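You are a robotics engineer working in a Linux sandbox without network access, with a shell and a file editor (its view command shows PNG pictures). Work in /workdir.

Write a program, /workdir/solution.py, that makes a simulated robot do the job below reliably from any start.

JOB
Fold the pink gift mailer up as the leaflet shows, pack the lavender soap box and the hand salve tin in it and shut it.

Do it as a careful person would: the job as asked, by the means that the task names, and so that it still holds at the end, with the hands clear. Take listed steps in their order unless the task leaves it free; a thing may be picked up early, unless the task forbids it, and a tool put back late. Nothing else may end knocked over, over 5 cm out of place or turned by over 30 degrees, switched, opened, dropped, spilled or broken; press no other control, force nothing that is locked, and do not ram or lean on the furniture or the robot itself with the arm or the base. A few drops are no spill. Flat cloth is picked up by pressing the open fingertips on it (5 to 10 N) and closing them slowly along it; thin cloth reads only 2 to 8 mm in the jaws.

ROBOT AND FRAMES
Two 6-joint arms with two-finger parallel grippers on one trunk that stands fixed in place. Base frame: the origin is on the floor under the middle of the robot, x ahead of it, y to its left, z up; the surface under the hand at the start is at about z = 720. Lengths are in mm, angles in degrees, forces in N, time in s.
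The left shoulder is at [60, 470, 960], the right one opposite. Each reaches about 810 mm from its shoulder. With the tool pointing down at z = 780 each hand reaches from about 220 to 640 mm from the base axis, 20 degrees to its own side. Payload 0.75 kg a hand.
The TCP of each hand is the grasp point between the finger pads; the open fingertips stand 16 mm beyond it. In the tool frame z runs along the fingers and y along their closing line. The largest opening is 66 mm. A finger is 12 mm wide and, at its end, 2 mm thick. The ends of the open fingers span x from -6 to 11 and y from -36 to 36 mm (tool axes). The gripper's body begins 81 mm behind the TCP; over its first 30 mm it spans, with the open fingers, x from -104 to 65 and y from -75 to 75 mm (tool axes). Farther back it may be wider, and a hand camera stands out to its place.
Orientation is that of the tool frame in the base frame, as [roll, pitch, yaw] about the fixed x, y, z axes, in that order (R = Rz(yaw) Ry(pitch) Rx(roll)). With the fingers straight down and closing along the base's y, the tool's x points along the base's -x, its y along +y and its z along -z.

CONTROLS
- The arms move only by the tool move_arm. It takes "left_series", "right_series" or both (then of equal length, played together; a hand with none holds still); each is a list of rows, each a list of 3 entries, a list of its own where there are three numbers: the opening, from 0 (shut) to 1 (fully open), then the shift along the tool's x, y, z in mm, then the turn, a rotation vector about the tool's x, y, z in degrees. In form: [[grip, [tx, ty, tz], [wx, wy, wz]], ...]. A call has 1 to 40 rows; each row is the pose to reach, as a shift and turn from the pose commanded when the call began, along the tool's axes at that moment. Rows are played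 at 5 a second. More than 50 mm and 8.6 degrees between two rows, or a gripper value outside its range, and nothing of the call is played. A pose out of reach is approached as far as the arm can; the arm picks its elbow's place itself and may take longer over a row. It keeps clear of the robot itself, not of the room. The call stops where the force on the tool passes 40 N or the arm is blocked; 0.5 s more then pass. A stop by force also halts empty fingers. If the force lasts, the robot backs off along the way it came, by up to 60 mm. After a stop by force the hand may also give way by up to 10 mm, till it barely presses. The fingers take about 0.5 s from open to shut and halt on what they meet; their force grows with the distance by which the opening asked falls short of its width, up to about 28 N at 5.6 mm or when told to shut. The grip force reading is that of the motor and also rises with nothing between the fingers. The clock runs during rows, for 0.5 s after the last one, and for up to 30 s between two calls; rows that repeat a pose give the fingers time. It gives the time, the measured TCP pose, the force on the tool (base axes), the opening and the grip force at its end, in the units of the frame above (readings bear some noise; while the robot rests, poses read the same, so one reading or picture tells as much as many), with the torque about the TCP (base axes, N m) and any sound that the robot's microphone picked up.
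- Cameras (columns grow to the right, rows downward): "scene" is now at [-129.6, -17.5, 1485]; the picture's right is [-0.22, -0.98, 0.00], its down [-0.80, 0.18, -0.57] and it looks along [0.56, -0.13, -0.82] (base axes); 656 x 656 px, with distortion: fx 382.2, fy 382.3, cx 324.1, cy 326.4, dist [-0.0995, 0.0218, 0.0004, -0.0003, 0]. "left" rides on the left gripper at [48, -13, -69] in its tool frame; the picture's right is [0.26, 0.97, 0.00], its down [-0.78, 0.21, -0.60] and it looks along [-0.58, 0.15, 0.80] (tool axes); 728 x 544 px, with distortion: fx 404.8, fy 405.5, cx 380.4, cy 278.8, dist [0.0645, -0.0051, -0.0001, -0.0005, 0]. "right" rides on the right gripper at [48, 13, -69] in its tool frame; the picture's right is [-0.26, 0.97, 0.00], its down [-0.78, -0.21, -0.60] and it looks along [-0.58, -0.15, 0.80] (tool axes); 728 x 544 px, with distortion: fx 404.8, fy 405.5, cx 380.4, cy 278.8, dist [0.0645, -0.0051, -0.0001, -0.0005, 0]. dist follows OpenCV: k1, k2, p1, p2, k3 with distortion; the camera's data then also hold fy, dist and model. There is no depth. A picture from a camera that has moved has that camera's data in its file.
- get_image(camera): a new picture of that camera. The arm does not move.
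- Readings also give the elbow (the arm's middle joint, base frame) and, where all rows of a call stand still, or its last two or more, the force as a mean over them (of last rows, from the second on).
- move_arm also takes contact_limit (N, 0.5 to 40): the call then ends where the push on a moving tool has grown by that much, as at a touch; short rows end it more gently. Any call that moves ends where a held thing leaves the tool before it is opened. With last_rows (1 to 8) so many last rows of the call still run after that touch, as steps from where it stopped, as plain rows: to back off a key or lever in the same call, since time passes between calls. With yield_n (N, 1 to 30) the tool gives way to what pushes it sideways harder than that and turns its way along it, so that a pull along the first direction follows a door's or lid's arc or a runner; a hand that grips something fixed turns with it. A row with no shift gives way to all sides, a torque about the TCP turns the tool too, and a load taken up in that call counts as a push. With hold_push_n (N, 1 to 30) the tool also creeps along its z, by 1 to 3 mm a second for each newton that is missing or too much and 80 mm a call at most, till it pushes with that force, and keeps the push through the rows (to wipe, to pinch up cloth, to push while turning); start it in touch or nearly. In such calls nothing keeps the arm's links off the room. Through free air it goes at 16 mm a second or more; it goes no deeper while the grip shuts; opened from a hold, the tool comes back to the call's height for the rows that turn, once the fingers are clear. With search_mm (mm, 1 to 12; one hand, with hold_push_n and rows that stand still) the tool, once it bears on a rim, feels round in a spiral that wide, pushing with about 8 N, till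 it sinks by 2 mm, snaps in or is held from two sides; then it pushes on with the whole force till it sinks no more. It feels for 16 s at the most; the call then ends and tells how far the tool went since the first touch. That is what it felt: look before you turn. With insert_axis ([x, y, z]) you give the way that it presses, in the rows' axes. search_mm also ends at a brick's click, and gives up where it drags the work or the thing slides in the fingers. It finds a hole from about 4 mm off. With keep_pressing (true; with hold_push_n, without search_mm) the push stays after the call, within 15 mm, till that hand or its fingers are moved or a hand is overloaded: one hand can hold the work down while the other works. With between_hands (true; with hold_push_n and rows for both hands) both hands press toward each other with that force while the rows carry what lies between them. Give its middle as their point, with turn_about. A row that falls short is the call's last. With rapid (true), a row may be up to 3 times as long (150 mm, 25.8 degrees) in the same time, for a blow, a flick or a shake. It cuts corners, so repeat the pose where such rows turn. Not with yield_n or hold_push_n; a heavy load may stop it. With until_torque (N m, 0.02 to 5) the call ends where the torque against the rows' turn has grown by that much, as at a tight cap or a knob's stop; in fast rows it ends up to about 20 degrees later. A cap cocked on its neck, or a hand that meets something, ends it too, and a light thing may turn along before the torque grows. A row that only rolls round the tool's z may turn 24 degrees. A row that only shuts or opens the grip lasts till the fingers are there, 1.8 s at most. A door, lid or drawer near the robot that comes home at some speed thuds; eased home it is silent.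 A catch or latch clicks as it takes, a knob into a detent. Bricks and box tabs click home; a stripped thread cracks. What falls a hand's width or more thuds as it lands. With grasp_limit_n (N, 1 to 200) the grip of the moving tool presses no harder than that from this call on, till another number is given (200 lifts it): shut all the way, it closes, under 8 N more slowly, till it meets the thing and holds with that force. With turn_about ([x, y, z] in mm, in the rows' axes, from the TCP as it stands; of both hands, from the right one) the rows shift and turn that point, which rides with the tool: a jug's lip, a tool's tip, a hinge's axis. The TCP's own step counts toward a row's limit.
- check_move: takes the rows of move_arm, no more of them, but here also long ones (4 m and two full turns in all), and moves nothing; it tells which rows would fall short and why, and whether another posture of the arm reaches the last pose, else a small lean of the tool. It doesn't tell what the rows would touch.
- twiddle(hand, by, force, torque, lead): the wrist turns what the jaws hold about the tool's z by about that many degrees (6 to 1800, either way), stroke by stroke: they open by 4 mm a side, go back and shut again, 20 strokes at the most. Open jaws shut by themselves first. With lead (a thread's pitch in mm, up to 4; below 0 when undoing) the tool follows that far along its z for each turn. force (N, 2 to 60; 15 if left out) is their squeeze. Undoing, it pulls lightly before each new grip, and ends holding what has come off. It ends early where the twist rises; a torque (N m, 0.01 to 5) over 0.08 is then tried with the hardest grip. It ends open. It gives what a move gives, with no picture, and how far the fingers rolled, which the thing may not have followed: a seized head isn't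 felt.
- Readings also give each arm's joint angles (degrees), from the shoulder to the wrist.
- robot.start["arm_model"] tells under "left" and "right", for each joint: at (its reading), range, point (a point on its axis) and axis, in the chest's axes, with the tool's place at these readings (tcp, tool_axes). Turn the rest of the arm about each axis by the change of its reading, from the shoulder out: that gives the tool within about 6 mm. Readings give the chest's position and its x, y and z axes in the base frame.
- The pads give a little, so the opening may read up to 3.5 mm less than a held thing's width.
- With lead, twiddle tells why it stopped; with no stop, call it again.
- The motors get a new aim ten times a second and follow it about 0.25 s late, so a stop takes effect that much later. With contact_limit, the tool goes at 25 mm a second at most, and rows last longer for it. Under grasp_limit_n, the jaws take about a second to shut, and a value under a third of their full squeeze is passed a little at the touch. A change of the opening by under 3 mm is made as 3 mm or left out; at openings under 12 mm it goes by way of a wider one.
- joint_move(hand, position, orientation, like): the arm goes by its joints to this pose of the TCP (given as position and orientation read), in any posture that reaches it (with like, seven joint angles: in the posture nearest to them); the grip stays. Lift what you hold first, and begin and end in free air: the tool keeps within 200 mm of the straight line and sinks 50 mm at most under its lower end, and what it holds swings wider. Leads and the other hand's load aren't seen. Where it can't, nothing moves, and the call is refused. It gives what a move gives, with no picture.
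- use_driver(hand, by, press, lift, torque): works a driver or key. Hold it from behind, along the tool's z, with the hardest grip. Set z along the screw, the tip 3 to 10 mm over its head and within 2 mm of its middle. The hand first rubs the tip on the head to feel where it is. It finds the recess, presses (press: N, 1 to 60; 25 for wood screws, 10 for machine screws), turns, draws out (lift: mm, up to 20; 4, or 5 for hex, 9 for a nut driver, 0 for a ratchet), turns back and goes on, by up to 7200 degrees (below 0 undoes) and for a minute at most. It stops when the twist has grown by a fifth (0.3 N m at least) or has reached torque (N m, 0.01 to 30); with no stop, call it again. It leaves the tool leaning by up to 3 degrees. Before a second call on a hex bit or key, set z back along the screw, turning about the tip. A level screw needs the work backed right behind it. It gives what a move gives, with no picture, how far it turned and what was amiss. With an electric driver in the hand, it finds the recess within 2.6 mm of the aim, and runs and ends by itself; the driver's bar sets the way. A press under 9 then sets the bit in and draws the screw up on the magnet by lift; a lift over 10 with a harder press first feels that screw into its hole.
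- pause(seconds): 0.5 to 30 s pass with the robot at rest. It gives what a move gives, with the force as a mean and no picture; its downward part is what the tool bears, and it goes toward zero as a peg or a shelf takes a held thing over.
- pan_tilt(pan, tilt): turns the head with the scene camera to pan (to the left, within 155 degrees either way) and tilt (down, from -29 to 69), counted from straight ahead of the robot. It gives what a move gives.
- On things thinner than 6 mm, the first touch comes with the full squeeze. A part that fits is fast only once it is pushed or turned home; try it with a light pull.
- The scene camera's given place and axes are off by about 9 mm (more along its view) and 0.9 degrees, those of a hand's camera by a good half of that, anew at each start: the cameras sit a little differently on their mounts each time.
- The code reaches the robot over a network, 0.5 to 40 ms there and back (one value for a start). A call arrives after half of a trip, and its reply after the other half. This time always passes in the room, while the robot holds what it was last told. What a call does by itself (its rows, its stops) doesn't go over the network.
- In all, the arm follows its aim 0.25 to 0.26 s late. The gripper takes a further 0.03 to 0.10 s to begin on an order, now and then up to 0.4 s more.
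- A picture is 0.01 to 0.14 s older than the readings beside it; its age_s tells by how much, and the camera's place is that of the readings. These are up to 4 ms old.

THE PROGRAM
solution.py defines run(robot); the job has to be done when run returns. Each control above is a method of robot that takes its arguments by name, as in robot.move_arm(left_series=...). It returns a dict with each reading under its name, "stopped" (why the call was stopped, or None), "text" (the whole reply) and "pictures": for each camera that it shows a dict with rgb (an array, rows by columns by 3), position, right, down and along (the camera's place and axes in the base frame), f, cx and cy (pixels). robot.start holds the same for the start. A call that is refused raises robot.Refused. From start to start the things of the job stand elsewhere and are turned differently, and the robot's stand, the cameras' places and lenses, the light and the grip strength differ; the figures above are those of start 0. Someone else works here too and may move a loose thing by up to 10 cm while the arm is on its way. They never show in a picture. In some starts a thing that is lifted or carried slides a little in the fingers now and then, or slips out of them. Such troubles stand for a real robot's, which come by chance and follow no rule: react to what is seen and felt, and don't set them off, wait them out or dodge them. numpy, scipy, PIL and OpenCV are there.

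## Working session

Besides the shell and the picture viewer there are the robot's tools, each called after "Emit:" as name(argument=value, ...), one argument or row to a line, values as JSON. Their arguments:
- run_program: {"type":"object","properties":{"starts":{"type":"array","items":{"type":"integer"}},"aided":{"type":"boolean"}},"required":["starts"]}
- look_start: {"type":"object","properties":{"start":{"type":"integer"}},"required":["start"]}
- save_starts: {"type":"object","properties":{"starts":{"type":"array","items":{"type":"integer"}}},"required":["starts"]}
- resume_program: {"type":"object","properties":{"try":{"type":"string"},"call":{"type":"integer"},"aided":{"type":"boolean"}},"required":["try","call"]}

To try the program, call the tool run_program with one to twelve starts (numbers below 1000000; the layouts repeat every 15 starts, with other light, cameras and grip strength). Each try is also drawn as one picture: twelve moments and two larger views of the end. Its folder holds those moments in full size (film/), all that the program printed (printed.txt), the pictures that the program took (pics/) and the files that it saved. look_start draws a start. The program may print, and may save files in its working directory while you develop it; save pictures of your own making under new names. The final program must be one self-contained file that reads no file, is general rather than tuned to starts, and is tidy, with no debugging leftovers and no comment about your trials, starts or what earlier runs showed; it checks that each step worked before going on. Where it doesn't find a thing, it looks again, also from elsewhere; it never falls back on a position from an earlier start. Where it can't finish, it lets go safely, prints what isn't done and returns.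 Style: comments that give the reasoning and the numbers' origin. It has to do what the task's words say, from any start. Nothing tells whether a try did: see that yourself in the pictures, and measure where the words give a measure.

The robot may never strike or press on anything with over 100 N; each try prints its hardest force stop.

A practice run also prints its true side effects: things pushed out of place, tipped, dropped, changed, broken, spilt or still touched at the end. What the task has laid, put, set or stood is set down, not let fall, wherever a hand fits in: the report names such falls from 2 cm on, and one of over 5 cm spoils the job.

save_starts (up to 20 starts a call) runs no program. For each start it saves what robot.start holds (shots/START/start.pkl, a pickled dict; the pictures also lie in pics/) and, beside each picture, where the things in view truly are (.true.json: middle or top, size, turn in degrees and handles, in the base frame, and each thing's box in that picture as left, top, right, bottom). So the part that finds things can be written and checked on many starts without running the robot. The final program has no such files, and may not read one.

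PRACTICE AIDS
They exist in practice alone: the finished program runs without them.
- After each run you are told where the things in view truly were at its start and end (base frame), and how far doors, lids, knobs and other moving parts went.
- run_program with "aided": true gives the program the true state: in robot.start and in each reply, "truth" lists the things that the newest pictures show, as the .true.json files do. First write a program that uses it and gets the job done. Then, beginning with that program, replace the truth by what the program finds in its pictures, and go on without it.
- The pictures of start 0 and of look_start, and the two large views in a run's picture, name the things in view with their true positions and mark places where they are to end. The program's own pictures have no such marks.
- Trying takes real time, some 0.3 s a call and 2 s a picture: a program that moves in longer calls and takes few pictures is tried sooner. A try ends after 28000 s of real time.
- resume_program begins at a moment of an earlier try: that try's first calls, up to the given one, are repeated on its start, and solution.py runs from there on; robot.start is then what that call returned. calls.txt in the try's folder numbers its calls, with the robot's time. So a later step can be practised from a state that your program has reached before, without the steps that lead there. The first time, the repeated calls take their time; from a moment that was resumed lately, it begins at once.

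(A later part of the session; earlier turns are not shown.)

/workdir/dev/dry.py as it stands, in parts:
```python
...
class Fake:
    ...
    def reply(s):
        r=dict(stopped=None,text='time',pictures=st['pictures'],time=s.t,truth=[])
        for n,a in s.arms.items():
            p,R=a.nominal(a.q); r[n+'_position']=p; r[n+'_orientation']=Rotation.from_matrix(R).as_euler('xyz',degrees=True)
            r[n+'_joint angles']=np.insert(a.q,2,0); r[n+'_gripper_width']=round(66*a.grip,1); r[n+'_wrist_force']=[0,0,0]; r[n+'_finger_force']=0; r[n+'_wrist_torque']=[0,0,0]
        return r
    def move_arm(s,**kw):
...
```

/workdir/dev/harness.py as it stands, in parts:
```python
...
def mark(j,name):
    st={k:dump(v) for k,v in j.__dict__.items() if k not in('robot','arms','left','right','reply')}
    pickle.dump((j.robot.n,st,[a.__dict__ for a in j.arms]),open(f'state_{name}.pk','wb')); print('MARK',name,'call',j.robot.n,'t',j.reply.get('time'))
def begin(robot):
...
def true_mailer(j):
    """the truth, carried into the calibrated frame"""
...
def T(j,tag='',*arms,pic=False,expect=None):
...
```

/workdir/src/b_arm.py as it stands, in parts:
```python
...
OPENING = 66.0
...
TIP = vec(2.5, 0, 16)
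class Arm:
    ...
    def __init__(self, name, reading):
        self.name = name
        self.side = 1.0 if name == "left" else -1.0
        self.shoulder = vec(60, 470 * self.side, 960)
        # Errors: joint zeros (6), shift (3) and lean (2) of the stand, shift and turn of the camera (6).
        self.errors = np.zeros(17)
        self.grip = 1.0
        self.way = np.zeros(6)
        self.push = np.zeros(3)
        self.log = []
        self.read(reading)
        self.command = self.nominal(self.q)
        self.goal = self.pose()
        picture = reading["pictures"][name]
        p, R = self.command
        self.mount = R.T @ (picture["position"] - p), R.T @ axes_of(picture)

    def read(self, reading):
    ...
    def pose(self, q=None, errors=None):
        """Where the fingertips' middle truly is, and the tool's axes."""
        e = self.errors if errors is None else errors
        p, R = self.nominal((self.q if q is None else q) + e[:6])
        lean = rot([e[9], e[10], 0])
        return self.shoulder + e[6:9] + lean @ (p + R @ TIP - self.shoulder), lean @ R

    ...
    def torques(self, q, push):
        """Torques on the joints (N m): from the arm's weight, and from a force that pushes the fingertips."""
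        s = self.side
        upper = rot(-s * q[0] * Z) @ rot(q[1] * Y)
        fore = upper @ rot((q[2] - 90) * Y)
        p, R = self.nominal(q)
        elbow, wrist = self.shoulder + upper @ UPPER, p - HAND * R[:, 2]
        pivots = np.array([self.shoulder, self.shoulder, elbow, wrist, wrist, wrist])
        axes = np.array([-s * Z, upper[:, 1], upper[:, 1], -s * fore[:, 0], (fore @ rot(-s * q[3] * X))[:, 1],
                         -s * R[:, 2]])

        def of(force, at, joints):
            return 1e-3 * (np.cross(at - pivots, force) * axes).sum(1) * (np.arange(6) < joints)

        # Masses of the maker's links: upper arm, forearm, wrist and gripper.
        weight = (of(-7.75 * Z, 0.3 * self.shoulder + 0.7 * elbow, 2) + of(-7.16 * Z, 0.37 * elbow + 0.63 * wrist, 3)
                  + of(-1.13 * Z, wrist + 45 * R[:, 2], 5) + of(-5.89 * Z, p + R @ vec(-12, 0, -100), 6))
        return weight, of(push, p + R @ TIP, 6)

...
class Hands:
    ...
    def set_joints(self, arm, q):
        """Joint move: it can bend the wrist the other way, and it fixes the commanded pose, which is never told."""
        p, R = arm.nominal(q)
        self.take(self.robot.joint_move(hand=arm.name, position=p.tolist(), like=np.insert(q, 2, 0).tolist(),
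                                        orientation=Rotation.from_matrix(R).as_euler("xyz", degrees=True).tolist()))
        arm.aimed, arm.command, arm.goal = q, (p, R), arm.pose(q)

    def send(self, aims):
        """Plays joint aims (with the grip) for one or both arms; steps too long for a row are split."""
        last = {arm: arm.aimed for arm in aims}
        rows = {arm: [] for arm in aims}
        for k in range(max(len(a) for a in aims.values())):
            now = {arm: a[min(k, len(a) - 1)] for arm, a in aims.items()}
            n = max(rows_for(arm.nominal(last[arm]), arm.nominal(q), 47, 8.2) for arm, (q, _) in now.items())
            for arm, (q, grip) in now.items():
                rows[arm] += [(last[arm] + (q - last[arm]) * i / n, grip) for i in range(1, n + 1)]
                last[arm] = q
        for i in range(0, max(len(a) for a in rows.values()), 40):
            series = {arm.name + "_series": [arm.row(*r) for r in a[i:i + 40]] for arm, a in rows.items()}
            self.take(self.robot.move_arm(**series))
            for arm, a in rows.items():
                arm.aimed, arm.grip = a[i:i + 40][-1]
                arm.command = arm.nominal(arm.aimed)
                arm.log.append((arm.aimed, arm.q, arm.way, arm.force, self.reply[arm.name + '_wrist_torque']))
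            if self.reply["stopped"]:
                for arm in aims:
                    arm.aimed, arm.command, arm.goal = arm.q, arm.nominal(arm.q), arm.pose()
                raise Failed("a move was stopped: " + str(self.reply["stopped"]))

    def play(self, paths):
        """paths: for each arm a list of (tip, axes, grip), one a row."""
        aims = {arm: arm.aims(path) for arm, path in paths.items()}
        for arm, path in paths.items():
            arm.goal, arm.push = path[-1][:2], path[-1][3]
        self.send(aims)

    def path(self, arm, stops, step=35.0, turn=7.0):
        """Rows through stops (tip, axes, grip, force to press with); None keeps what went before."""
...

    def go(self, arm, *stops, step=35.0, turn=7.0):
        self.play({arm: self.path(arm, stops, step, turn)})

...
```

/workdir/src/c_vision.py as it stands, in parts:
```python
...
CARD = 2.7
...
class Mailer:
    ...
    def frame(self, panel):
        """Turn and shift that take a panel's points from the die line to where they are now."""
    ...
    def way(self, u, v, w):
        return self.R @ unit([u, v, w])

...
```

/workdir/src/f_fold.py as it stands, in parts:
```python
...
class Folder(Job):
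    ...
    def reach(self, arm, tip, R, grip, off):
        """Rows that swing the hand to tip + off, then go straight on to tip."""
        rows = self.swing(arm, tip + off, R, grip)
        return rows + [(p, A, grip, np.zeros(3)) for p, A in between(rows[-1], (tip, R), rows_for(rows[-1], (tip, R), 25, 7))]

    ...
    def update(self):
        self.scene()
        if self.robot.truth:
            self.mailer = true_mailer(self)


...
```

```bash
cd /workdir && for f in dev/build.py dev/harness.py dev/geo.py dev/dry.py dev/lib.py dev/mont.py dev/e9.py dev/e11.py; do echo "#### $f"; cat $f; done; ls runs; ls runs/030_start5; ls start0 start0/pics
```

```text
#### dev/build.py
import sys,glob,pickle
exp=sys.argv[1]; res=None
if len(sys.argv)>2:
    res=open(glob.glob(f'/workdir/runs/{sys.argv[2]}*/state_{sys.argv[3]}.pk')[0],'rb').read(); print('resume',glob.glob(f'/workdir/runs/{sys.argv[2]}*/state_{sys.argv[3]}.pk')[0],'call',pickle.loads(res)[0])
s=''.join(open(f).read() for f in sorted(glob.glob('/workdir/src/[a-y]_*.py')))+f'RESUME={res!r}\n'+open('/workdir/dev/geo.py').read()+open('/workdir/dev/harness.py').read()+open(f'/workdir/dev/{exp}.py').read()
compile(s,'solution.py','exec'); open('/workdir/solution.py','w').write(s)
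#### dev/harness.py
import pickle, time, sys
np.set_printoptions(precision=1, suppress=True, linewidth=220)
class Spy:
    def __init__(s, robot, n=0):
        s.r=robot; s.start=robot.start; s.Refused=robot.Refused; s.n=n; s.truth={}; s.job=None
    def __getattr__(s, name):
        f=getattr(s.r,name)
        def call(**kw):
            r=f(**kw); s.n+=1
            for t in r.get('truth') or []: s.truth[t['name'].replace('pink gift mailer ','')]=dict(t,n=s.n)
            if name=='move_arm':
                for l in r['text'].split('\n'):
                    if not l.startswith(('time','left_','right_','chest','head','left joints','right joints')): print('   MSG',s.n,l[:200])
            if name=='get_image' and s.job is not None:
                c=kw['camera']; j=s.job; arm=getattr(j,c) if c!='scene' else None
                pickle.dump(dict(pic=r['pictures'][c],cam=c,pose=arm.camera() if arm else getattr(j,'scene_pose',None),truth=r.get('truth'),hands=[(*a.pose(),a.width) for a in j.arms],mailer=(lambda m:(m.x,m.y,m.yaw,dict(m.folds)))(j.mailer) if getattr(j,'mailer',None) else None),open(f'p{s.n:03d}_{c}.pkl','wb'))
                cv2.imwrite(f'p{s.n:03d}_{c}.png',r['pictures'][c]['rgb'][...,::-1])
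            return r
        return call
def dump(o):
    if isinstance(o,Mailer): return ('M',o.x,o.y,o.yaw,o.folds)
    return o
def mark(j,name):
    st={k:dump(v) for k,v in j.__dict__.items() if k not in('robot','arms','left','right','reply')}
    pickle.dump((j.robot.n,st,[a.__dict__ for a in j.arms]),open(f'state_{name}.pk','wb')); print('MARK',name,'call',j.robot.n,'t',j.reply.get('time'))
def begin(robot):
    if not RESUME:
        j=Folder(Spy(robot))
    else:
        n,st,arms=pickle.loads(RESUME); j=Folder.__new__(Folder); j.robot=Spy(robot,n); j.arms=(Arm.__new__(Arm),Arm.__new__(Arm)); j.left,j.right=j.arms
        for a,d in zip(j.arms,arms): a.push=np.zeros(3); a.__dict__.update(d); a.log=[]
        for k,v in st.items(): setattr(j,k,Mailer(*v[1:]) if isinstance(v,tuple) and len(v) and isinstance(v[0],str) and v[0]=='M' else v)
        j.reply=robot.start
    j.robot.job=j
    return j
SHORT={'front wall':'F','back wall':'B','lid':'lid','tuck flap':'tuck','right front ear':'rfe','right back ear':'rbe','left front ear':'lfe','left back ear':'lbe','right outer wall':'rO','right wall top':'rT','right inner wall':'rI','left outer wall':'lO','left wall top':'lT','left inner wall':'lI','right lid wing':'rW','left lid wing':'lW'}
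def mine(k): return k.replace(' wall top',' top').replace(' wall','').replace(' flap','').replace('lid wing','wing')
def true_mailer(j):
    """the truth, carried into the calibrated frame"""
    t=j.robot.truth; P=[];Q=[]; old=getattr(j,'tfolds',{}); j.tfolds=old=old|{mine(k):t[k]['now'] for k in SHORT if k in t}
    if 'pink gift mailer' not in t: return j.mailer
    n=t['pink gift mailer']['n']; m0=Mailer(0,0,0,old)
    for k in SHORT:
        if k in t and t[k]['n']==n and mine(k) in('front','back','right outer','left outer'):
            P.append(m0.on(mine(k),*PANELS[mine(k)][1],1.35)[:2]); Q.append(t[k]['pivot'][:2])
    b=t['pink gift mailer']; P=np.array(P+[(0,0)]); Q=np.array(Q+[b['centre'][:2]])
    f=least_squares(lambda x:np.r_[(P@rot(x[2]*Z)[:2,:2].T+x[:2]-Q).ravel(),x[2]-b['yaw']],[*b['centre'][:2],b['yaw']]).x
    if not hasattr(j,'toff'): j.toff=vec(j.mailer.x,j.mailer.y,j.mailer.yaw)-f
    return Mailer(*(f+j.toff),old)
SHOTS=[]; DRY=False
def T(j,tag='',*arms,pic=False,expect=None):
    t=j.robot.truth; b=t.get('pink gift mailer'); n=j.robot.n; M=j.mailer
    m=true_mailer(j) if b else (M.folded(expect) if expect else M)
    s=f"[{n}] {tag}: "+' '.join(f"{v}={t[k]['now']:.0f}{'' if t[k]['n']==n else '?'}" for k,v in SHORT.items() if k in t and abs(t[k]['now'])>1.5)
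    if b: s+=f" | off {(M.R.T@(m.at(0,0)-M.at(0,0)))[:2]} {m.yaw-M.yaw:.1f}"+(f" tilt {b['tilt']} z {b['centre'][2]}" if b['tilt'] or b['centre'][2]>722 else '')
    H=[(*a.pose(),a.width) for a in j.arms]
    for a in arms:
        i=j.arms.index(a)
        if DRY: s+=f" | {a.name[0]} q {a.q.round().astype(int)} "+' '.join(clash(m,*H[i],1.0,H[1-i])); continue
        s+=f" | {a.name[0]} miss {(M.R.T@(a.pose()[0]-a.goal[0])).round()} F {(M.R.T@a.force).round()} w {a.width:.0f} ".replace('. ',' ').replace('.]',']')+' '.join(clash(m,*H[i],1.0,H[1-i]))
    print(' '.join(s.split()))
    if pic:
        im=np.vstack([draw(m,H,e,330,.8) for e in ((0.01,-1,.05),(1,.3,.7))]); cv2.putText(im,f'{n} {tag}',(3,15),0,.5,(0,0,0)); SHOTS.append(im)
        S=SHOTS[-10:]; S=S+[S[0]*0]*(-len(S)%5 if len(S)>5 else 0); cv2.imwrite('views.png',np.vstack([np.hstack(S[i:i+5]) for i in range(0,len(S),5)]))
#### dev/geo.py
from scipy.spatial import ConvexHull
def _box(x,y,z): return np.array([(a,b,c) for a in x for b in y for c in z],float)
def pieces(width):
    """convex pieces of the gripper, tool frame relative to TIP"""
    out={}
    for s in (1,-1):
        h=width/2
        out['f+' if s>0 else 'f-']=np.array([(x,s*(h+y),z) for x,y,z in [(-3,0,16),(9,0,16),(-3,2,16),(9,2,16),(-27,4,-50),(30,4,-50),(-27,30,-50),(30,30,-50),(-27,4,-78),(30,4,-78),(-27,36,-78),(30,36,-78)]],float)
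    out['rail']=_box((-37,32),(-75,75),(-78,-102)); out['d405']=np.array([(x,y,z) for y in(-30,30) for x,z in((-118,-120),(-95,-94),(-65,-115),(-75,-140),(-20,-125),(-20,-140))],float)
    out['cube']=_box((40,66),(-25,25),(-74,-97)); out['wrist']=_box((-30,35),(-35,35),(-102,-215))
    return {k:v-TIP for k,v in out.items()}
_H={}
def hulls(width):
    k=round(width)
    if k not in _H: _H[k]={n:(P,ConvexHull(P).equations,ConvexHull(P).simplices) for n,P in pieces(k).items()}
    return _H[k]
def _grid(o):
    o=np.float32(o); P=[(u,v) for u in np.arange(o[:,0].min(),o[:,0].max(),4) for v in np.arange(o[:,1].min(),o[:,1].max(),4) if cv2.pointPolygonTest(o,(float(u),float(v)),False)>=0]
    P+=[a+(b-a)*t for a,b in zip(o,np.roll(o,-1,0)) for t in np.arange(0,1,2/np.linalg.norm(b-a))]
    return np.column_stack([np.array(P),np.full(len(P),CARD/2)])
GRID={n:_grid(p[3]) for n,p in PANELS.items()}
def clash(m,tip,R,width,margin=0,other=None):
    out=[]
    for n,G in GRID.items():
        A,t=m.frame(n); P=(G@A.T+t-tip)@R
        for k,(V,E,_) in hulls(width).items():
            d=(P@E[:,:3].T+E[:,3]).max(1).min()-CARD/2
            if d<margin: out.append(f'{k}/{n}:{d:.0f}')
    for k,(V,E,_) in hulls(width).items():
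        W=V@R.T+tip
        if W[:,2].min()-TABLE<margin: out.append(f'{k}/table:{W[:,2].min()-TABLE:.0f}')
        if other:
            S=np.concatenate([W+(np.roll(W,i,0)-W)*t for i in range(1,len(W)//2+1) for t in(0,.25,.5,.75)])
            for k2,(V2,E2,_) in hulls(other[2]).items():
                d=(((S-other[0])@other[1])@E2[:,:3].T+E2[:,3]).max(1).min()
                if d<20: out.append(f'{k}/OTHER {k2}:{d:.0f}')
    return out
def draw(m,hands,eye=(0.5,-1,0.6),size=420,scale=1.05):
    e=m.R@unit(eye); r=unit(np.cross(Z,e)); u=np.cross(e,r); c=m.at(0,0,70); im=np.full((size,size,3),235,np.uint8); zb=np.full((size,size),-1e9); yy,xx=np.mgrid[:size,:size]
    def poly(P,col,edge):
        Q=np.column_stack([size/2+scale*(P-c)@r,size/2-scale*(P-c)@u,(P-c)@e]); n=np.cross(Q[1]-Q[0],Q[-1]-Q[0])
        if abs(n[2])<1e-6: return
        k=np.zeros((size,size),np.uint8); cv2.fillPoly(k,[np.int32(Q[:,:2].round())],1)
        if edge: cv2.polylines(k,[np.int32(Q[:,:2].round())],True,2)
        z=np.clip(Q[0,2]-(n[0]*(xx-Q[0,0])+n[1]*(yy-Q[0,1]))/n[2],Q[:,2].min(),Q[:,2].max()); ok=(k>0)&(z>zb-.5); zb[ok]=z[ok]
        sh=.55+.45*abs(unit(np.cross(P[1]-P[0],P[-1]-P[0]))@unit([.3,.5,1])); im[ok]=np.array(col)*sh; im[ok&(k==2)]=(60,40,90)
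    for n,p in PANELS.items(): poly(np.array([m.on(n,*q,CARD/2) for q in p[3]]),(200,170,255),True)
    for (tip,R,w),col in zip(hands,((200,140,90),(110,170,110))):
        for V,E,S in hulls(w).values():
            for s in S: poly(V[s]@R.T+tip,col,False)
    return im
#### dev/dry.py
"""Kinematic dry run of solution.py (resume builds only): checks reach and row limits."""
import runpy,pickle,os,sys,numpy as np
from scipy.spatial.transform import Rotation
g=runpy.run_path('/workdir/solution.py'); os.makedirs('/tmp/dry',exist_ok=True); os.chdir('/tmp/dry')
G=g['run'].__globals__; G['DRY']=True
for k in ('BAND','BAND_LOADED','SAG','GIVE'): G[k]=G[k]*0
g=G
st=pickle.load(open('/workdir/shots/12/start.pkl','rb'))
class Fake:
    class Refused(Exception): pass
    def __init__(s):
        n,_,arms=pickle.loads(g['RESUME']); s.arms={}; s.t=0
        for d in arms:
            a=g['Arm'].__new__(g['Arm']); a.__dict__.update(d); s.arms[a.name]=a
        s.start=s.reply()
    def reply(s):
        r=dict(stopped=None,text='time',pictures=st['pictures'],time=s.t,truth=[])
        for n,a in s.arms.items():
            p,R=a.nominal(a.q); r[n+'_position']=p; r[n+'_orientation']=Rotation.from_matrix(R).as_euler('xyz',degrees=True)
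            r[n+'_joint angles']=np.insert(a.q,2,0); r[n+'_gripper_width']=round(66*a.grip,1); r[n+'_wrist_force']=[0,0,0]; r[n+'_finger_force']=0; r[n+'_wrist_torque']=[0,0,0]
        return r
    def move_arm(s,**kw):
        for n,a in s.arms.items():
            if n+'_series' not in kw: continue
            p0,R0=a.command; last=(p0,R0)
            for grip,t,w in kw[n+'_series']:
                p,R=p0+R0@np.array(t),R0@g['rot'](w)
                assert g['rows_for'](last,(p,R),50,8.6)==1,'row too long'
                q=a.solve(p,R,a.q); last=(p,R)
                if np.abs(q-a.q).max()>25: print('  DRY big joint step',n,(q-a.q).round(),q.round())
                a.way=np.clip(a.way+(q-a.q)/.125,-1,1); a.q=q+g['SAG']*a.torques(q,np.zeros(3))[0]; a.grip=grip
                tip,A=a.pose()
                if not g['clear_of_deck'](tip,A): print('  DRY deck',n,tip.round())
                low=(tip+(g['BODY']-g['TIP'])@A.T)[:,2].min()
                if low<724: print('  DRY body low',n,tip.round(),low.round())
            a.command=last; k=len(kw[n+'_series'])
        s.t+=.5+.2*k
        return s.reply()
    def get_image(s,camera): return s.reply()
    def pause(s,seconds): return s.reply()
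    def pan_tilt(s,**kw): return s.reply()
    def joint_move(s,hand,position,orientation,like=None):
        a=s.arms[hand]; a.command=(np.array(position),Rotation.from_euler('xyz',orientation,degrees=True).as_matrix()); a.q=a.solve(*a.command,a.q if like is None else np.delete(like,2)); return s.reply()
if '-q' in sys.argv: g['run'].__globals__['T']=lambda *a,**k:None
f=Fake()
try: g['run'](f)
except G['Failed'] as e:
    import traceback; print('FAILED',e,[(x.name,x.lineno) for x in traceback.extract_tb(e.__traceback__)][1:-2]); tb=e.__traceback__
    while tb.tb_next: tb=tb.tb_next
    l=tb.tb_frame.f_locals
    if 'near' in l and 'tip' in l: a=l.get('arm',l['self']); print('near',l['near'],'solve',a.solve(l['tip']-l['R']@G['TIP'],l['R'],l['near'] if l['near'] is not None else 1))
    sys.exit()
if 1: print('dry ok, time',round(f.t))
#### dev/lib.py
import glob,pickle,sys,time
exec(''.join(open(f).read() for f in sorted(glob.glob('/workdir/src/[a-y]_*.py'))))
np.set_printoptions(precision=1,suppress=True,linewidth=200)
exec(open('/workdir/dev/geo.py').read())
_st=pickle.load(open('/workdir/shots/12/start.pkl','rb'))
class _R: start=_st
j=Folder(_R); L,R=j.arms; j.mailer=m=Mailer(370,20,-90)
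def Q(arm,tip,A,near=1):
    q=arm.solve(tip-A@TIP,A,near); return None if q is None else q.round().astype(int)
def cloud(tip,A,w):
    out=[]
    for k,(V,E,_) in hulls(w).items():
        W=V@A.T+tip
        out.append(np.concatenate([W+(np.roll(W,i,0)-W)*t for i in range(1,len(W)//2+1) for t in(0,.2,.4,.6,.8)]))
    return np.concatenate(out)
def card(M,names=None):
    return np.concatenate([GRID[n][::3]@M.frame(n)[0].T+M.frame(n)[1] for n in names or GRID])
def gap(P,tip,A,w):
    Q=(P-tip)@A
    return min((Q@E[:,:3].T+E[:,3]).max(1).min() for V,E,_ in hulls(w).values())
def pose(lean,az,roll):
    """az: azimuth of the wrist in the mailer's frame (0=+u, 90=+v); roll 0: camera on the lower side"""
    o=j.mailer.way(cos(az),sin(az),0); z=-(o*sin(lean)+Z*cos(lean)); x=o*cos(lean)-Z*sin(lean)
    return np.column_stack([x,np.cross(z,x),z])@rot(roll*Z)
def search_hold(arm,spots,cards,hands,leans=(20,30,40,50),azs=range(-90,91,15),top=8):
    res=[]
    for u,v in spots:
        tip=j.mailer.at(u,v,4)
        for lean in leans:
            for az in azs:
                for roll in range(-180,180,15):
                    A=pose(lean,az if arm is R else 180-az,roll); q=arm.joints(tip,A,1)
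                    if q is None or abs(q[4])<15 or abs(q[5])>165 or q[2]<35 or not clear_of_deck(tip,A) or (tip+(BODY-TIP)@A.T)[:,2].min()<735: continue
                    c=gap(cards,tip,A,0)
                    if c<4: continue
                    h=gap(hands,tip,A,0)
                    res.append((round(min(c*1.5,h)),round(c),round(h),u,v,lean,az,roll,q.round().astype(int).tolist()))
    for r in sorted(res)[::-1][:top]: print(r)
#### dev/mont.py
import sys
from PIL import Image, ImageDraw
def mont(files,cols=2,scale=1.0,out='/workdir/pics/m.png',rot=False,crop=None):
    ims=[Image.open(f).convert('RGB') for f in files]
    if crop: ims=[i.crop(crop) for i in ims]
    ims=[i.rotate(180) if rot else i for i in ims]
    ims=[i.resize((int(i.width*scale),int(i.height*scale)),Image.LANCZOS) for i in ims]
    w=max(i.width for i in ims);h=max(i.height for i in ims)
    W=Image.new('RGB',(cols*w,((len(ims)+cols-1)//cols)*h))
    for k,(i,f) in enumerate(zip(ims,files)):
        ImageDraw.Draw(i).text((3,3),f.split('/')[-1],fill=(255,255,0)); W.paste(i,((k%cols)*w,(k//cols)*h))
    W.save(out)
if __name__=='__main__':
    a=sys.argv[1:]; rot='-r' in a; a=[x for x in a if x!='-r']
    mont(a[2:],int(a[0]),float(a[1]),rot=rot)
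#### dev/e9.py
def run(robot):
    j=begin(robot); 
    j.raise_front(); mark(j,'front')
#### dev/e11.py
def run(robot):
    j=begin(robot); self=j; m, arm, other = j.mailer, j.right, j.left
    j.press(other, -20, 40, j.tool((-0.6, -0.1, 0.8), (0, 1, 0), (-1, 0, -1)),force=18)
    edge,out,radius=(144.9,86),(1,0),55.15
    for lean,force,z0,rows in ((15,6,.5,1),(15,6,-.5,1),(15,10,0,1),(15,3,0,1),(5,6,0,1),(28,6,0,1),(15,6,0,0),(15,10,0,0)):
        o = vec(*out, 0); R = self.tool(o * sin(lean) + Z * cos(lean), o, (0,1,0)); o = m.way(*o)
        nail = np.sign(R[:, 1] @ o) * R[:, 1] * OPENING / 2
        foot = m.at(*edge) - nail + 2 * sin(lean) * Z
        s=f'lean {lean} F {force} z {z0} slow {rows}:'
        def st(tag):
            M=true_mailer(j); A,t=M.frame('right back ear'); tip,B=arm.pose()
            c=[A.T@(tip+np.sign(B[:,1]@o)*B[:,1]*OPENING/2+k*6*B[:,0]-t) for k in(1,-1)]
            return f" {tag} a{M.folds['right back ear']:.1f} r{(c[0][0]+c[1][0])/2-144.9:.1f} h{c[0][2]:.1f}/{c[1][2]:.1f} F{arm.force@o:.0f},{arm.force[2]:.0f}|"
        self.play({arm: self.reach(arm, foot + 4.5 * o + 8 * Z, R, 1.0, 10 * Z)})
        self.go(arm, (foot + 4 * o + z0 * Z,), step=3); s+=st('land')
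        self.go(arm, (foot+(z0-.5)*Z, None, None, -0.7 * force * o), step=3)
        self.go(arm, (None, None, None, -force * o)); s+=st('in')
        def arc(a, more=0.0, f=force):
            ray = o * cos(a) + Z * sin(a)
            return foot - radius * o + (radius + more) * ray, None, None, -f * ray
        self.go(arm, *[arc(a) for a in ((0.5, 1, 1.5, 2, 3, 4, 5, 7, 10,12) if rows else (4,8,12))], step=5); s+=st('up')
        j.take(j.robot.pause(seconds=3)); s+=st('3s')
        self.go(arm, arc(12,1,0), arc(12,8,0)); print(s)
002_start1
003_start12
004_start12
005_start12
006_start12
007_start12
007_start5
008_start12
009_start12
010_start12
011_start12
011_start5
012_start12
013_start12
014_start12
015_start12
016_start12
017_start12
018_start12
019_start12
020_start5
021_start5
022_start5
023_start5
024_start5
025_start5
026_start5
027_start5
028_start5
029_start5
030_start5
calls.txt
film
film.png
p072_scene.pkl
p072_scene.png
pics
printed.txt
solution.py
state_front.pk
views.png
start0:
pics

start0/pics:
000_left.json
000_left.png
000_right.json
000_right.png
000_scene.json
000_scene.png
```

View /workdir/start0/pics/000_scene.png

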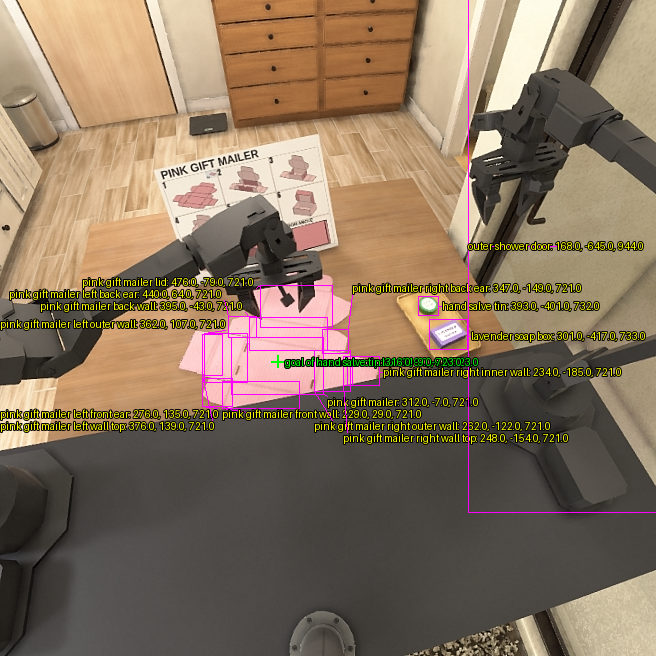

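View /workdir/runs/030_start5/film.png

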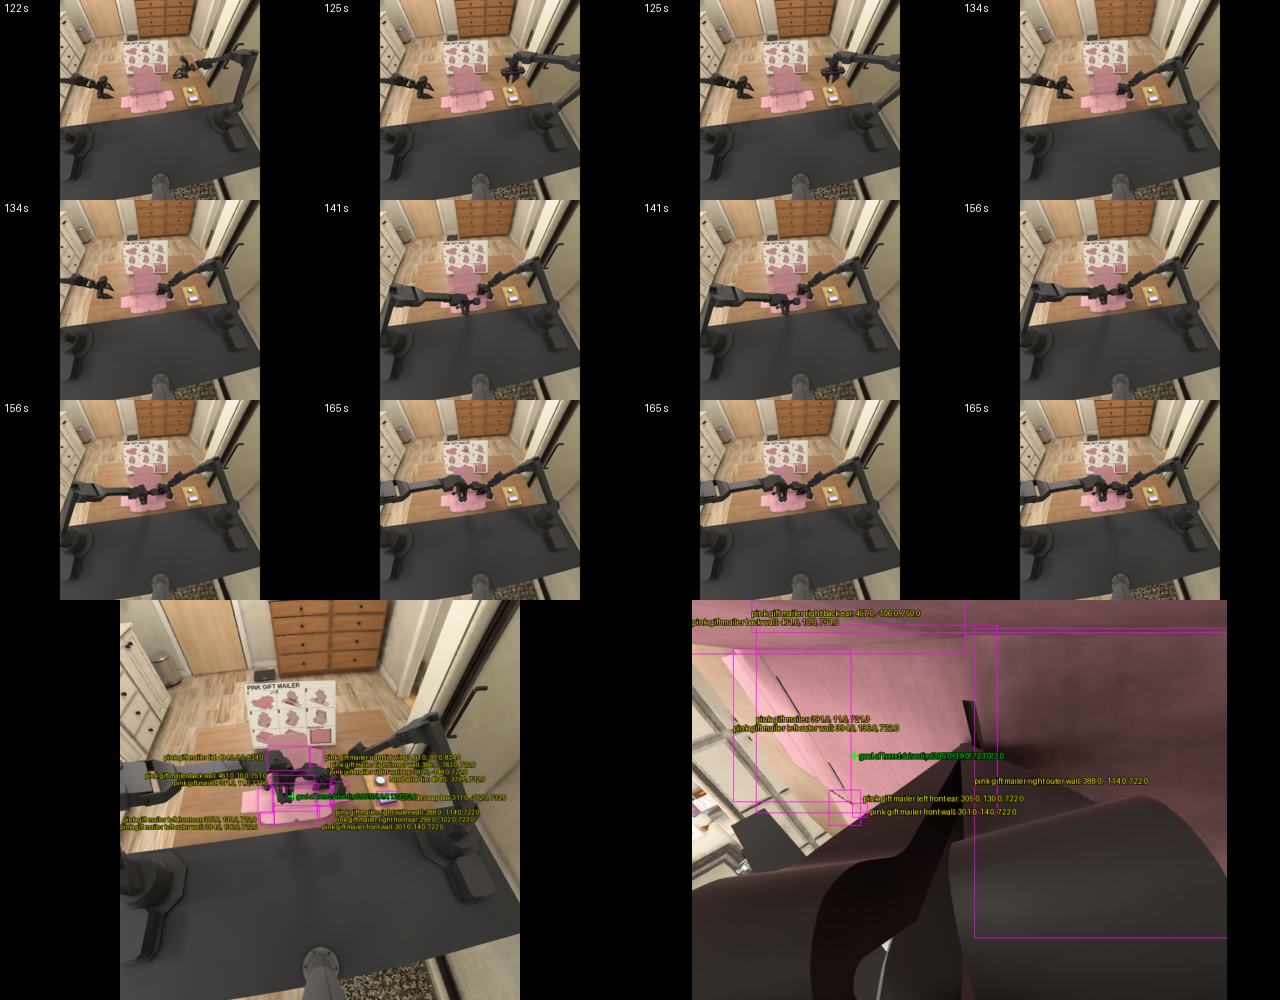

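```bash
cd /workdir && cat runs/030_start5/printed.txt; cat runs/028_start5/printed.txt; ls pics; cat shots/5/pics/*scene.true.json | head -c 3500
```

```text
   press right h -0.5 slant -46.5 -> -46.2 F [-6.7 -8.1 27.7]
[79] pry land 0.3 in -1.9 0.1: B=69 rbe=3 | off [-1. 5.9] -1.9 | l miss [-6 20 0] F [-0 0 -2] w 66
[80] started: B=69 rbe=3 | off [-1. 5.9] -1.9
[82] turned: B=69 rbe=3 | off [-1.4 6.7] -2.3 | l miss [-7 8 -4] F [0 2 2] w 32 | r miss [ 1 4 -0] F [ 4 -3 24] w 0 f+/floor:-1 f-/floor:1
[84] pressed 8: B=69 rbe=3 | off [-1.4 6.7] -2.3 | l miss [-6 2 -1] F [-8 -4 13] w 31 f-/floor:0 d405/OTHER rail:15
[85] pressed 14: B=69 rbe=3 | off [-1.4 6.7] -2.3 | l miss [-6 2 -1] F [-8 -3 17] w 31 f-/floor:0 d405/OTHER rail:15
[86] pressed 20: B=69 rbe=3 | off [-1.4 6.7] -2.3 | l miss [-6 2 -1] F [-5 -4 26] w 31 f-/floor:-0 d405/OTHER rail:16
[87] front: B=69 rbe=3 | off [-1.4 6.7] -2.3 | l miss [-1 1 -0] F [-1 0 -2] w 58 | r miss [ 1 4 -0] F [ 4 -3 23] w 0 f+/floor:-1 f-/floor:1
MARK front call 87 t 165.4
[46] pry land -0.1 in -0.7 0.1: rbe=29 | off [0.1 0.6] 0.3 | r miss [-0 1 -0] F [7 0 0] w 66 f+/right back ear:-1
[47] started: rbe=9 | off [0.1 0.6] 0.3
[49] turned: rbe=56 | off [0.1 0.6] 0.3 | r miss [ 0 1 -1] F [ 4 -2 1] w 66 f+/right back ear:-1
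[60] pinched: B=4 rbe=44 lO=2 | off [-0.5 0.7] 0.1 tilt 4 z 730.0 | r miss [-4 5 5] F [-7 5 -2] w 3 f-/right back ear:-3 | l miss [-1 -1 -0] F [ 1 -3 20] w 66 f+/left inner:-1 f-/left inner:-2
[63] carried: B=99 | off [-3.7 85. ] 6.7 | r miss [-0 -2 -0] F [ 2 -4 3] w 2 f+/right back ear:-1 f-/right back ear:-0 | l miss [-2 2 0] F [-0 -6 10] w 66
386.7444845900566 9.260275008355695 -88.75806014885994
[66] rolled 150: B=142 rbe=-31 lbe=-9 | off [ 0.5 -3.3] -0.9 | r miss [-2 -2 1] F [-4 4 -2] w 3 f+/right back ear:-1 f-/right back ear:-0
[68] released: B=77? rbe=3 | off [ 0.5 -3.2] -0.9 | r miss [-0 1 1] F [-1 1 -3] w 33
MARK back call 71 t 125.3
[79] pry land 0.3 in -25.1 0.8: B=66 rbe=3 | off [ 8.7 34.5] -9.1 | l miss [-14 31 -2] F [-0 -0 -2] w 66
[80] started: B=66 rbe=3 | off [ 8.7 34.5] -9.1
[82] turned: B=66 rbe=3 | off [ 8.7 34.5] -9.1 | l miss [-8 11 -4] F [1 1 2] w 32 | r miss [2 5 0] F [ 1 -1 18] w 66 f+/right inner:0 d405/OTHER d405:19
[84] pressed 8: B=66 rbe=3 | off [ 8.7 34.5] -9.1 | l miss [-5 4 -0] F [-5 -2 11] w 31 f-/floor:1
[85] pressed 14: B=66 rbe=3 | off [ 8.7 34.5] -9.1 | l miss [-5 4 -0] F [-4 -1 15] w 31 f-/floor:1
[86] pressed 20: B=66 rbe=3 | off [ 8.7 34.5] -9.1 | l miss [-6 4 -1] F [-3 1 22] w 30 f-/floor:1
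[87] front: B=66 rbe=3 | off [ 8.5 34.5] -9.1 | l miss [-1 1 1] F [ 0 -0 -2] w 58 | r miss [2 5 0] F [ 2 -2 18] w 66 f+/right inner:-0
MARK front call 87 t 162.5
a.png
all.png
m.png
{"time_s": 0.0, "things": [{"name": "pink gift mailer", "centre": [302.0, -43.0, 721.0], "size": [186.0, 118.0, 3.0], "yaw": -125.0, "tilt": 0, "foot_top_z": [720.0, 723.0], "box": [267, 317, 356, 374]}, {"name": "lavender soap box", "centre": [311.0, -372.0, 733.0], "size": [75.0, 50.0, 19.0], "yaw": -88.0, "tilt": 0, "foot_top_z": [724.0, 743.0], "box": [420, 313, 455, 337]}, {"name": "pink gift mailer inside", "top": [306.0, -45.0, 723.0], "size": [142.0, 91.0], "yaw": -125.0}, {"name": "hand salve tin", "centre": [404.0, -375.0, 732.0], "size": [49.0, 49.0, 17.0], "yaw": -92.0, "tilt": 0, "foot_top_z": [724.0, 741.0], "box": [417, 288, 437, 305]}, {"name": "pink gift mailer left outer wall", "centre": [374.0, 59.0, 721.0], "moves": "turns", "axis": [0.82, -0.58, 0.0], "pivot": [356.0, 33.0, 721.0], "now": -0.0, "shut_open": [90.0, 0.0], "box": [245, 309, 290, 353]}, {"name": "pink gift mailer back wall", "centre": [376.0, -95.0, 721.0], "moves": "turns", "axis": [-0.58, -0.82, 0.0], "pivot": [351.0, -77.0, 721.0], "now": -0.0, "shut_open": [90.0, 0.0], "box": [291, 301, 364, 343]}, {"name": "pink gift mailer left back ear", "centre": [442.0, 1.0, 721.0], "handles": [[451.0, 20.0, 721.0]], "moves": "turns", "axis": [0.82, -0.58, 0.0], "pivot": [429.0, -22.0, 721.0], "now": 0.0, "shut_open": [90.0, 0.0], "box": [274, 298, 302, 317]}, {"name": "pink gift mailer left wall top", "centre": [394.0, 88.0, 721.0], "moves": "turns", "axis": [0.82, -0.58, 0.0], "pivot": [392.0, 85.0, 721.0], "now": 0.0, "shut_open": [90.0, 0.0], "box": [244, 309, 269, 342]}, {"name": "pink gift mailer front wall", "centre":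 [229.0, 9.0, 721.0], "moves": "turns", "axis": [0.58, 0.82, 0.0], "pivot": [254.0, -9.0, 721.0], "now": 0.0, "shut_open": [90.0, 0.0], "box": [254, 353, 315, 381]}, {"name": "pink gift mailer left front ear", "centre": [296.0, 103.0, 721.0], "handles": [[312.0, 118.0, 721.0]], "moves": "turns", "axis": [0.82, -0.58, 0.0], "pivot": [280.0, 83.0, 721.0], "now": -0.0, "shut_open": [90.0, 0.0], "box": [239, 347, 267, 373]}, {"name": "pink gift mailer left inner wall", "centre": [414.0, 116.0, 721.0], "handles": [[428.0, 135.0, 721.0]], "moves": "turns", "axis": [0.82, -0.58, 0.0], "pivot": [396.0, 90.0, 721.0], "now": 0.0, "shut_open": [90.0, 0.0], "box": [225, 301, 267, 341]}, {"name": "pink gift mailer left lid wing", "centre": [510.0, -61.0, 721.0], "handles": [[533.0, -49.0, 721.0]], "moves": "turns", "axis": [0.82, -0.58, 0.0], "pivot": [495.0, -78.0, 721.0], "now": 0.0, "shut_open": [90.0, 0.0], "box": [296, 273, 322, 301]}, {"name": "pink gift mailer lid", "centre": [449.0, -146.0, 721.0], "moves": "turns", "axis": [-0.58, -0.82, 0.0], "pivot": [402.0, -113.0, 721.0], "now": -0.0, "shut_open": [90.0, 0.0], "box": [305, 273, 377, 324]}, {"name": "pink gift mailer right outer wall", "centre": [230.0, -145.0, 721.0], "moves": "turns", "axis": [-0.82, 0.58, 0.0], "pivot": [249.0, -119.0, 721.0], "now": -0.0, "shut_open": [90.0, 0.0], "box": [343, 344, 379, 370]}, {"name": "pink gift mailer right back ear", "centre": [308.0, -189.0, 721.0], "handles": [[293.0, -204.0, 721.0]], "moves": "turns", "axis": [-0.82, 0.58, 0.0], "pivot": [325.0, -169.0, 721.0], "now": 0.0, "shut_open": [90.0, 0.0], "box": [355, 325, 380, 350]}, {"name": "outer shower door", "centre": [168.0, -645.0, 944.0], "handles": [[415.0, -602.0, 1050.0]], "moves": "slides", "axis": [-1.0, 0.0, 0.0], "now":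 0.0, "shut_open": [0.0, 580.0], "box": [473, -15, 664, 517]}]}
```

```bash
cd /workdir && python3 - <<'E'
import re
s=open('src/b_arm.py').read()
s=s.replace("""        self.push = np.zeros(3)
        self.log = []""","""        self.push = np.zeros(3)
        self.bearing = np.zeros(3)
        self.log = []""")
s=s.replace("return weight, of(push, p + R @ TIP, 6)","return weight, of(push, p + R @ (TIP + self.bearing), 6)")
s=s.replace("    def send(self, aims):","    def send(self, aims, **options):")
s=s.replace("self.robot.move_arm(**series)","self.robot.move_arm(**series, **options)")
s=s.replace("    def play(self, paths):","    def play(self, paths, **options):")
s=s.replace("        self.send(aims)\n","        self.send(aims, **options)\n")
s=s.replace("""    def go(self, arm, *stops, step=35.0, turn=7.0):
        self.play({arm: self.path(arm, stops, step, turn)})""","""    def go(self, arm, *stops, step=35.0, turn=7.0, **options):
        self.play({arm: self.path(arm, stops, step, turn)}, **options)""")
open('src/b_arm.py','w').write(s)
s=open('dev/harness.py').read()
s=s.replace("a.push=np.zeros(3); a.__dict__","a.push=np.zeros(3); a.bearing=np.zeros(3); a.__dict__")
open('dev/harness.py','w').write(s)
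s=open('dev/dry.py').read()
s=s.replace("a.__dict__.update(d); s.arms","a.bearing=np.zeros(3); a.__dict__.update(d); s.arms")
open('dev/dry.py','w').write(s)
E
cat > dev/e12.py <<'E'
def run(robot):
    j=begin(robot); self=j; arm=j.right
    out=(0,-1); camera=(-1,0,0); radius=62.8; edge=(30,-121.9); panel='front'
    first=True
    for lean0,squeeze,force,top in ((1.9,6,15,12),(3.0,6,15,12),(0.8,6,15,12),(1.9,3,10,12),(1.9,6,15,34)):
        j.update(); m=j.mailer; o=m.way(*out,0)
        s=f'lean {lean0} sq {squeeze} F {force}:'
        def st(tag):
            if DRY: T(j,tag,arm); return ''
            M=true_mailer(j); A,t=M.frame(panel); tip,B=arm.pose(); k=np.sign(B[:,1]@o)
            c=A.T@(tip+k*B[:,1]*arm.width/2-t); h=M.R.T@(tip-k*B[:,1]*arm.width/2-M.at(0,0))
            return f" {tag} a{M.folds[panel]:.1f} nail {-c[1]-121.9:.1f},{c[2]:.1f} heel {h[1]+59.1:.1f},{h[2]:.1f} w{arm.width:.1f} g{j.reply['right_finger_force']} F{arm.force[2]:.0f} T{np.array(j.reply['right_wrist_torque'])@m.way(1,0,0):.2f}|"
        R,nail=self.nail(out,lean0,camera)
        heel=m.at(*edge,CARD)+2*o-OPENING*o
        def at(a):
            R,nail=self.nail(out,a,camera); return heel-nail,R
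        arm.bearing=R.T@nail
        if first: self.play({arm:self.reach(arm,at(lean0)[0]+6*Z,R,1.0,50*Z)})
        else: self.go(arm,(at(lean0)[0]+20*Z,R),(at(lean0)[0]+6*Z,),step=10)
        first=False
        self.go(arm,at(lean0),(None,None,None,-force*Z),step=3); s+=st('land')
        try:
            self.go(arm,(None,None,0.0),(),(),grasp_limit_n=squeeze); s+=st('sq')
            self.go(arm,*[at(a) for a in (lean0-1,lean0-2,-2,-4,*np.arange(-7,-top,-5),-top)]); s+=st('up')
            self.go(arm,(None,None,1.0),at(-5),(None,None,None,0),(at(-5)[0]+15*Z+3*o,),grasp_limit_n=200); s+=st('off')
        except Failed as e:
            s+=str(e); self.go(arm,(arm.pose()[0]+25*Z,None,1.0,0),grasp_limit_n=200); self.set_joints(arm,arm.q)
        print(s)
    arm.bearing=np.zeros(3)
    self.go(arm,(arm.goal[0]+60*Z,)); T(j,'end',arm); mark(j,'nipped')
E
python3 dev/build.py e12 028 back && python3 dev/dry.py | tail -12
```

```text
resume /workdir/runs/028_start5/state_back.pk call 71
[93] sq: | r q [ 63 48 79 -4 51 152] f+/front:-1 f-/front:-0
[94] up: | r q [ 58 52 70 9 65 140]
[95] off: | r q [ 61 47 76 3 59 146]
lean 1.9 sq 3 F 10:
[98] land: | r q [ 63 48 79 -4 51 152] f+/floor:-0 f+/front:-0 f-/front:1 f-/table:0
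[99] sq: | r q [ 63 48 79 -4 51 152] f+/front:-1 f-/front:-0
[100] up: | r q [ 52 66 46 23 91 134] wrist/lid:-26 wrist/tuck:-31
[101] off: | r q [ 61 47 76 3 59 146]
lean 1.9 sq 6 F 15:
[102] end: | r q [ 61 41 75 3 66 146]
MARK nipped call 102 t 46.20000000000001
dry ok, time 46
```

Emit:
resume_program(
  try="runs/028_start5",
  call=71,
  aided=true,
)

```text
start 5: the program ran to its end; ended at 199 s after 31 calls; force stops 0; side effects: none; picture: runs/031_start5/film.png
truly, at the start (base frame, mm): pink gift mailer middle [302.0, -43.0, 721.0], turned -125.0 degrees; lavender soap box middle [311.0, -372.0, 733.0], turned -88.0 degrees; pink gift mailer inside top [306.0, -45.0, 723.0], turned -125.0 degrees; hand salve tin middle [404.0, -375.0, 732.0], turned -92.0 degrees; pink gift mailer left outer wall middle [374.0, 59.0, 721.0], turned to -0.0 degrees (shut 90.0, open 0.0); pink gift mailer back wall middle [376.0, -95.0, 721.0], turned to -0.0 degrees (shut 90.0, open 0.0); pink gift mailer left back ear middle [442.0, 1.0, 721.0], turned to 0.0 degrees (shut 90.0, open 0.0); pink gift mailer left wall top middle [394.0, 88.0, 721.0], turned to 0.0 degrees (shut 90.0, open 0.0); pink gift mailer front wall middle [229.0, 9.0, 721.0], turned to 0.0 degrees (shut 90.0, open 0.0); pink gift mailer left front ear middle [296.0, 103.0, 721.0], turned to -0.0 degrees (shut 90.0, open 0.0); pink gift mailer left inner wall middle [414.0, 116.0, 721.0], turned to 0.0 degrees (shut 90.0, open 0.0); pink gift mailer left lid wing middle [510.0, -61.0, 721.0], turned to 0.0 degrees (shut 90.0, open 0.0); pink gift mailer lid middle [449.0, -146.0, 721.0], turned to -0.0 degrees (shut 90.0, open 0.0); pink gift mailer right outer wall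 middle [230.0, -145.0, 721.0], turned to -0.0 degrees (shut 90.0, open 0.0); pink gift mailer right back ear middle [308.0, -189.0, 721.0], turned to 0.0 degrees (shut 90.0, open 0.0); outer shower door middle [168.0, -645.0, 944.0], slid to 0.0 (shut 0.0, open 580.0)
truly, at the end (base frame, mm): pink gift mailer middle [383.0, 15.0, 721.0], turned -89.0 degrees; lavender soap box middle [311.0, -372.0, 733.0], turned -88.0 degrees; pink gift mailer inside top [387.0, 15.0, 723.0], turned -89.0 degrees; hand salve tin middle [404.0, -375.0, 732.0], turned -92.0 degrees; pink gift mailer front wall middle [293.0, 13.0, 728.0], turned to 12.1 degrees (shut 90.0, open 0.0); pink gift mailer right front ear middle [297.0, -103.0, 728.0], turned to 1.2 degrees (shut 90.0, open 0.0); pink gift mailer left inner wall middle [379.0, 209.0, 722.0], turned to 0.1 degrees (shut 90.0, open 0.0); pink gift mailer left wall top middle [380.0, 175.0, 722.0], turned to 0.2 degrees (shut 90.0, open 0.0); pink gift mailer right outer wall middle [385.0, -110.0, 722.0], turned to 0.0 degrees (shut 90.0, open 0.0); pink gift mailer left front ear middle [292.0, 129.0, 728.0], turned to 0.8 degrees (shut 90.0, open 0.0); pink gift mailer left lid wing middle [488.0, 122.0, 832.0], turned to 0.0 degrees (shut 90.0, open 0.0); pink gift mailer back wall middle [454.0, 16.0, 751.0], turned to 66.4 degrees (shut 90.0, open 0.0); pink gift mailer left back ear middle [452.0, 133.0, 749.0], turned to -1.1 degrees (shut 90.0, open 0.0); pink gift mailer left outer wall middle [380.0, 140.0, 722.0], turned to 0.0 degrees (shut 90.0, open 0.0); pink gift mailer right wall top middle [386.0, -145.0, 722.0], turned to 0.1 degrees (shut 90.0, open 0.0); pink gift mailer right back ear middle [455.0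, -100.0, 750.0], turned to 2.6 degrees (shut 90.0, open 0.0)
truly, parts that move: pink gift mailer left outer wall turns from 90 (shut) to 0 (open) degrees: -0 at the start, -0.2 to 0.1 on the way, 0 at the end; pink gift mailer back wall turns from 90 (shut) to 0 (open) degrees: -0 at the start, -0 to 69.6 on the way, 66.4 at the end; pink gift mailer left back ear turns from 90 (shut) to 0 (open) degrees: 0 at the start, -1.1 to 0 on the way, -1.1 at the end; pink gift mailer left wall top turns from 90 (shut) to 0 (open) degrees: 0 at the start, 0 to 0.2 on the way, 0.2 at the end; pink gift mailer front wall turns from 90 (shut) to 0 (open) degrees: 0 at the start, 0 to 35.1 on the way, 12.1 at the end; pink gift mailer left front ear turns from 90 (shut) to 0 (open) degrees: -0 at the start, -0 to 0.8 on the way, 0.8 at the end; pink gift mailer left inner wall turns from 90 (shut) to 0 (open) degrees: 0 at the start, 0 to 0.1 on the way, 0.1 at the end; pink gift mailer left lid wing turns from 90 (shut) to 0 (open) degrees: 0 at the start, 0 to 0 on the way, 0 at the end
lean 1.9 sq 6 F 15: land a0.0 nail 4.4,0.3 heel -1.3,2.6 w65.9 g0.7 F17 T0.65| sq a0.1 nail -0.6,0.3 heel -0.8,2.5 w61.4 g7.1 F14 T0.55| up a13.6 nail -0.5,0.5 heel -0.9,2.8 w61.1 g5.8 F13 T0.62| off a0.1 nail 4.5,24.4 heel -1.6,18.8 w65.9 g0.1 F-2 T-0.01|
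lean 3.0 sq 6 F 15: land a0.1 nail 2.8,0.0 heel -0.1,3.4 w65.6 g0.1 F16 T-0.48| sq a0.0 nail -0.3,-0.0 heel -3.0,2.7 w59.5 g7.2 F17 T0.54| up a14.6 nail -0.3,0.4 heel -2.6,3.7 w59.5 g6.8 F15 T0.65| off a0.0 nail 5.0,23.8 heel -2.1,18.1 w65.9 g0.1 F-2 T-0.01|
lean 0.8 sq 6 F 15: land a0.0 nail 2.6,1.8 heel 0.5,2.8 w65.9 g0.1 F17 T0.63| sq a0.0 nail -0.2,1.8 heel -0.5,2.7 w62.1 g6.2 F14 T0.50| up a0.0 nail -17.4,12.2 heel -1.8,3.2 w44.5 g0.0 F9 T0.23| off a0.1 nail 3.2,22.9 heel -0.3,17.5 w65.9 g0.0 F-2 T-0.03|
lean 1.9 sq 3 F 10: land a0.1 nail 4.0,0.0 heel -1.0,2.3 w65.9 g0.0 F13 T0.47| sq a0.1 nail -0.4,0.4 heel -1.4,2.6 w61.1 g3.9 F11 T0.44| up a0.1 nail -15.1,12.6 heel -2.0,3.0 w46.7 g0.1 F8 T0.18| off a0.1 nail 4.7,22.3 heel -2.1,16.9 w65.6 g0.0 F-2 T0.01|
lean 1.9 sq 6 F 15: land a0.1 nail 3.8,0.3 heel -1.0,2.6 w65.6 g0.1 F15 T0.57| sq a-0.0 nail -0.7,0.3 heel -0.7,2.4 w61.4 g7.3 F14 T0.30| up a35.1 nail -0.7,1.5 heel -0.2,3.8 w60.5 g4.1 F16 T0.50| off a12.1 nail 9.0,9.4 heel -3.2,18.5 w65.6 g0.1 F-1 T0.05|
[102] end: F=12 B=66 rbe=3 | off [-0.2 0. ] 0.0 | r miss [-1 2 1] F [-1 0 -2] w 66
MARK nipped call 102 t 199.0
```

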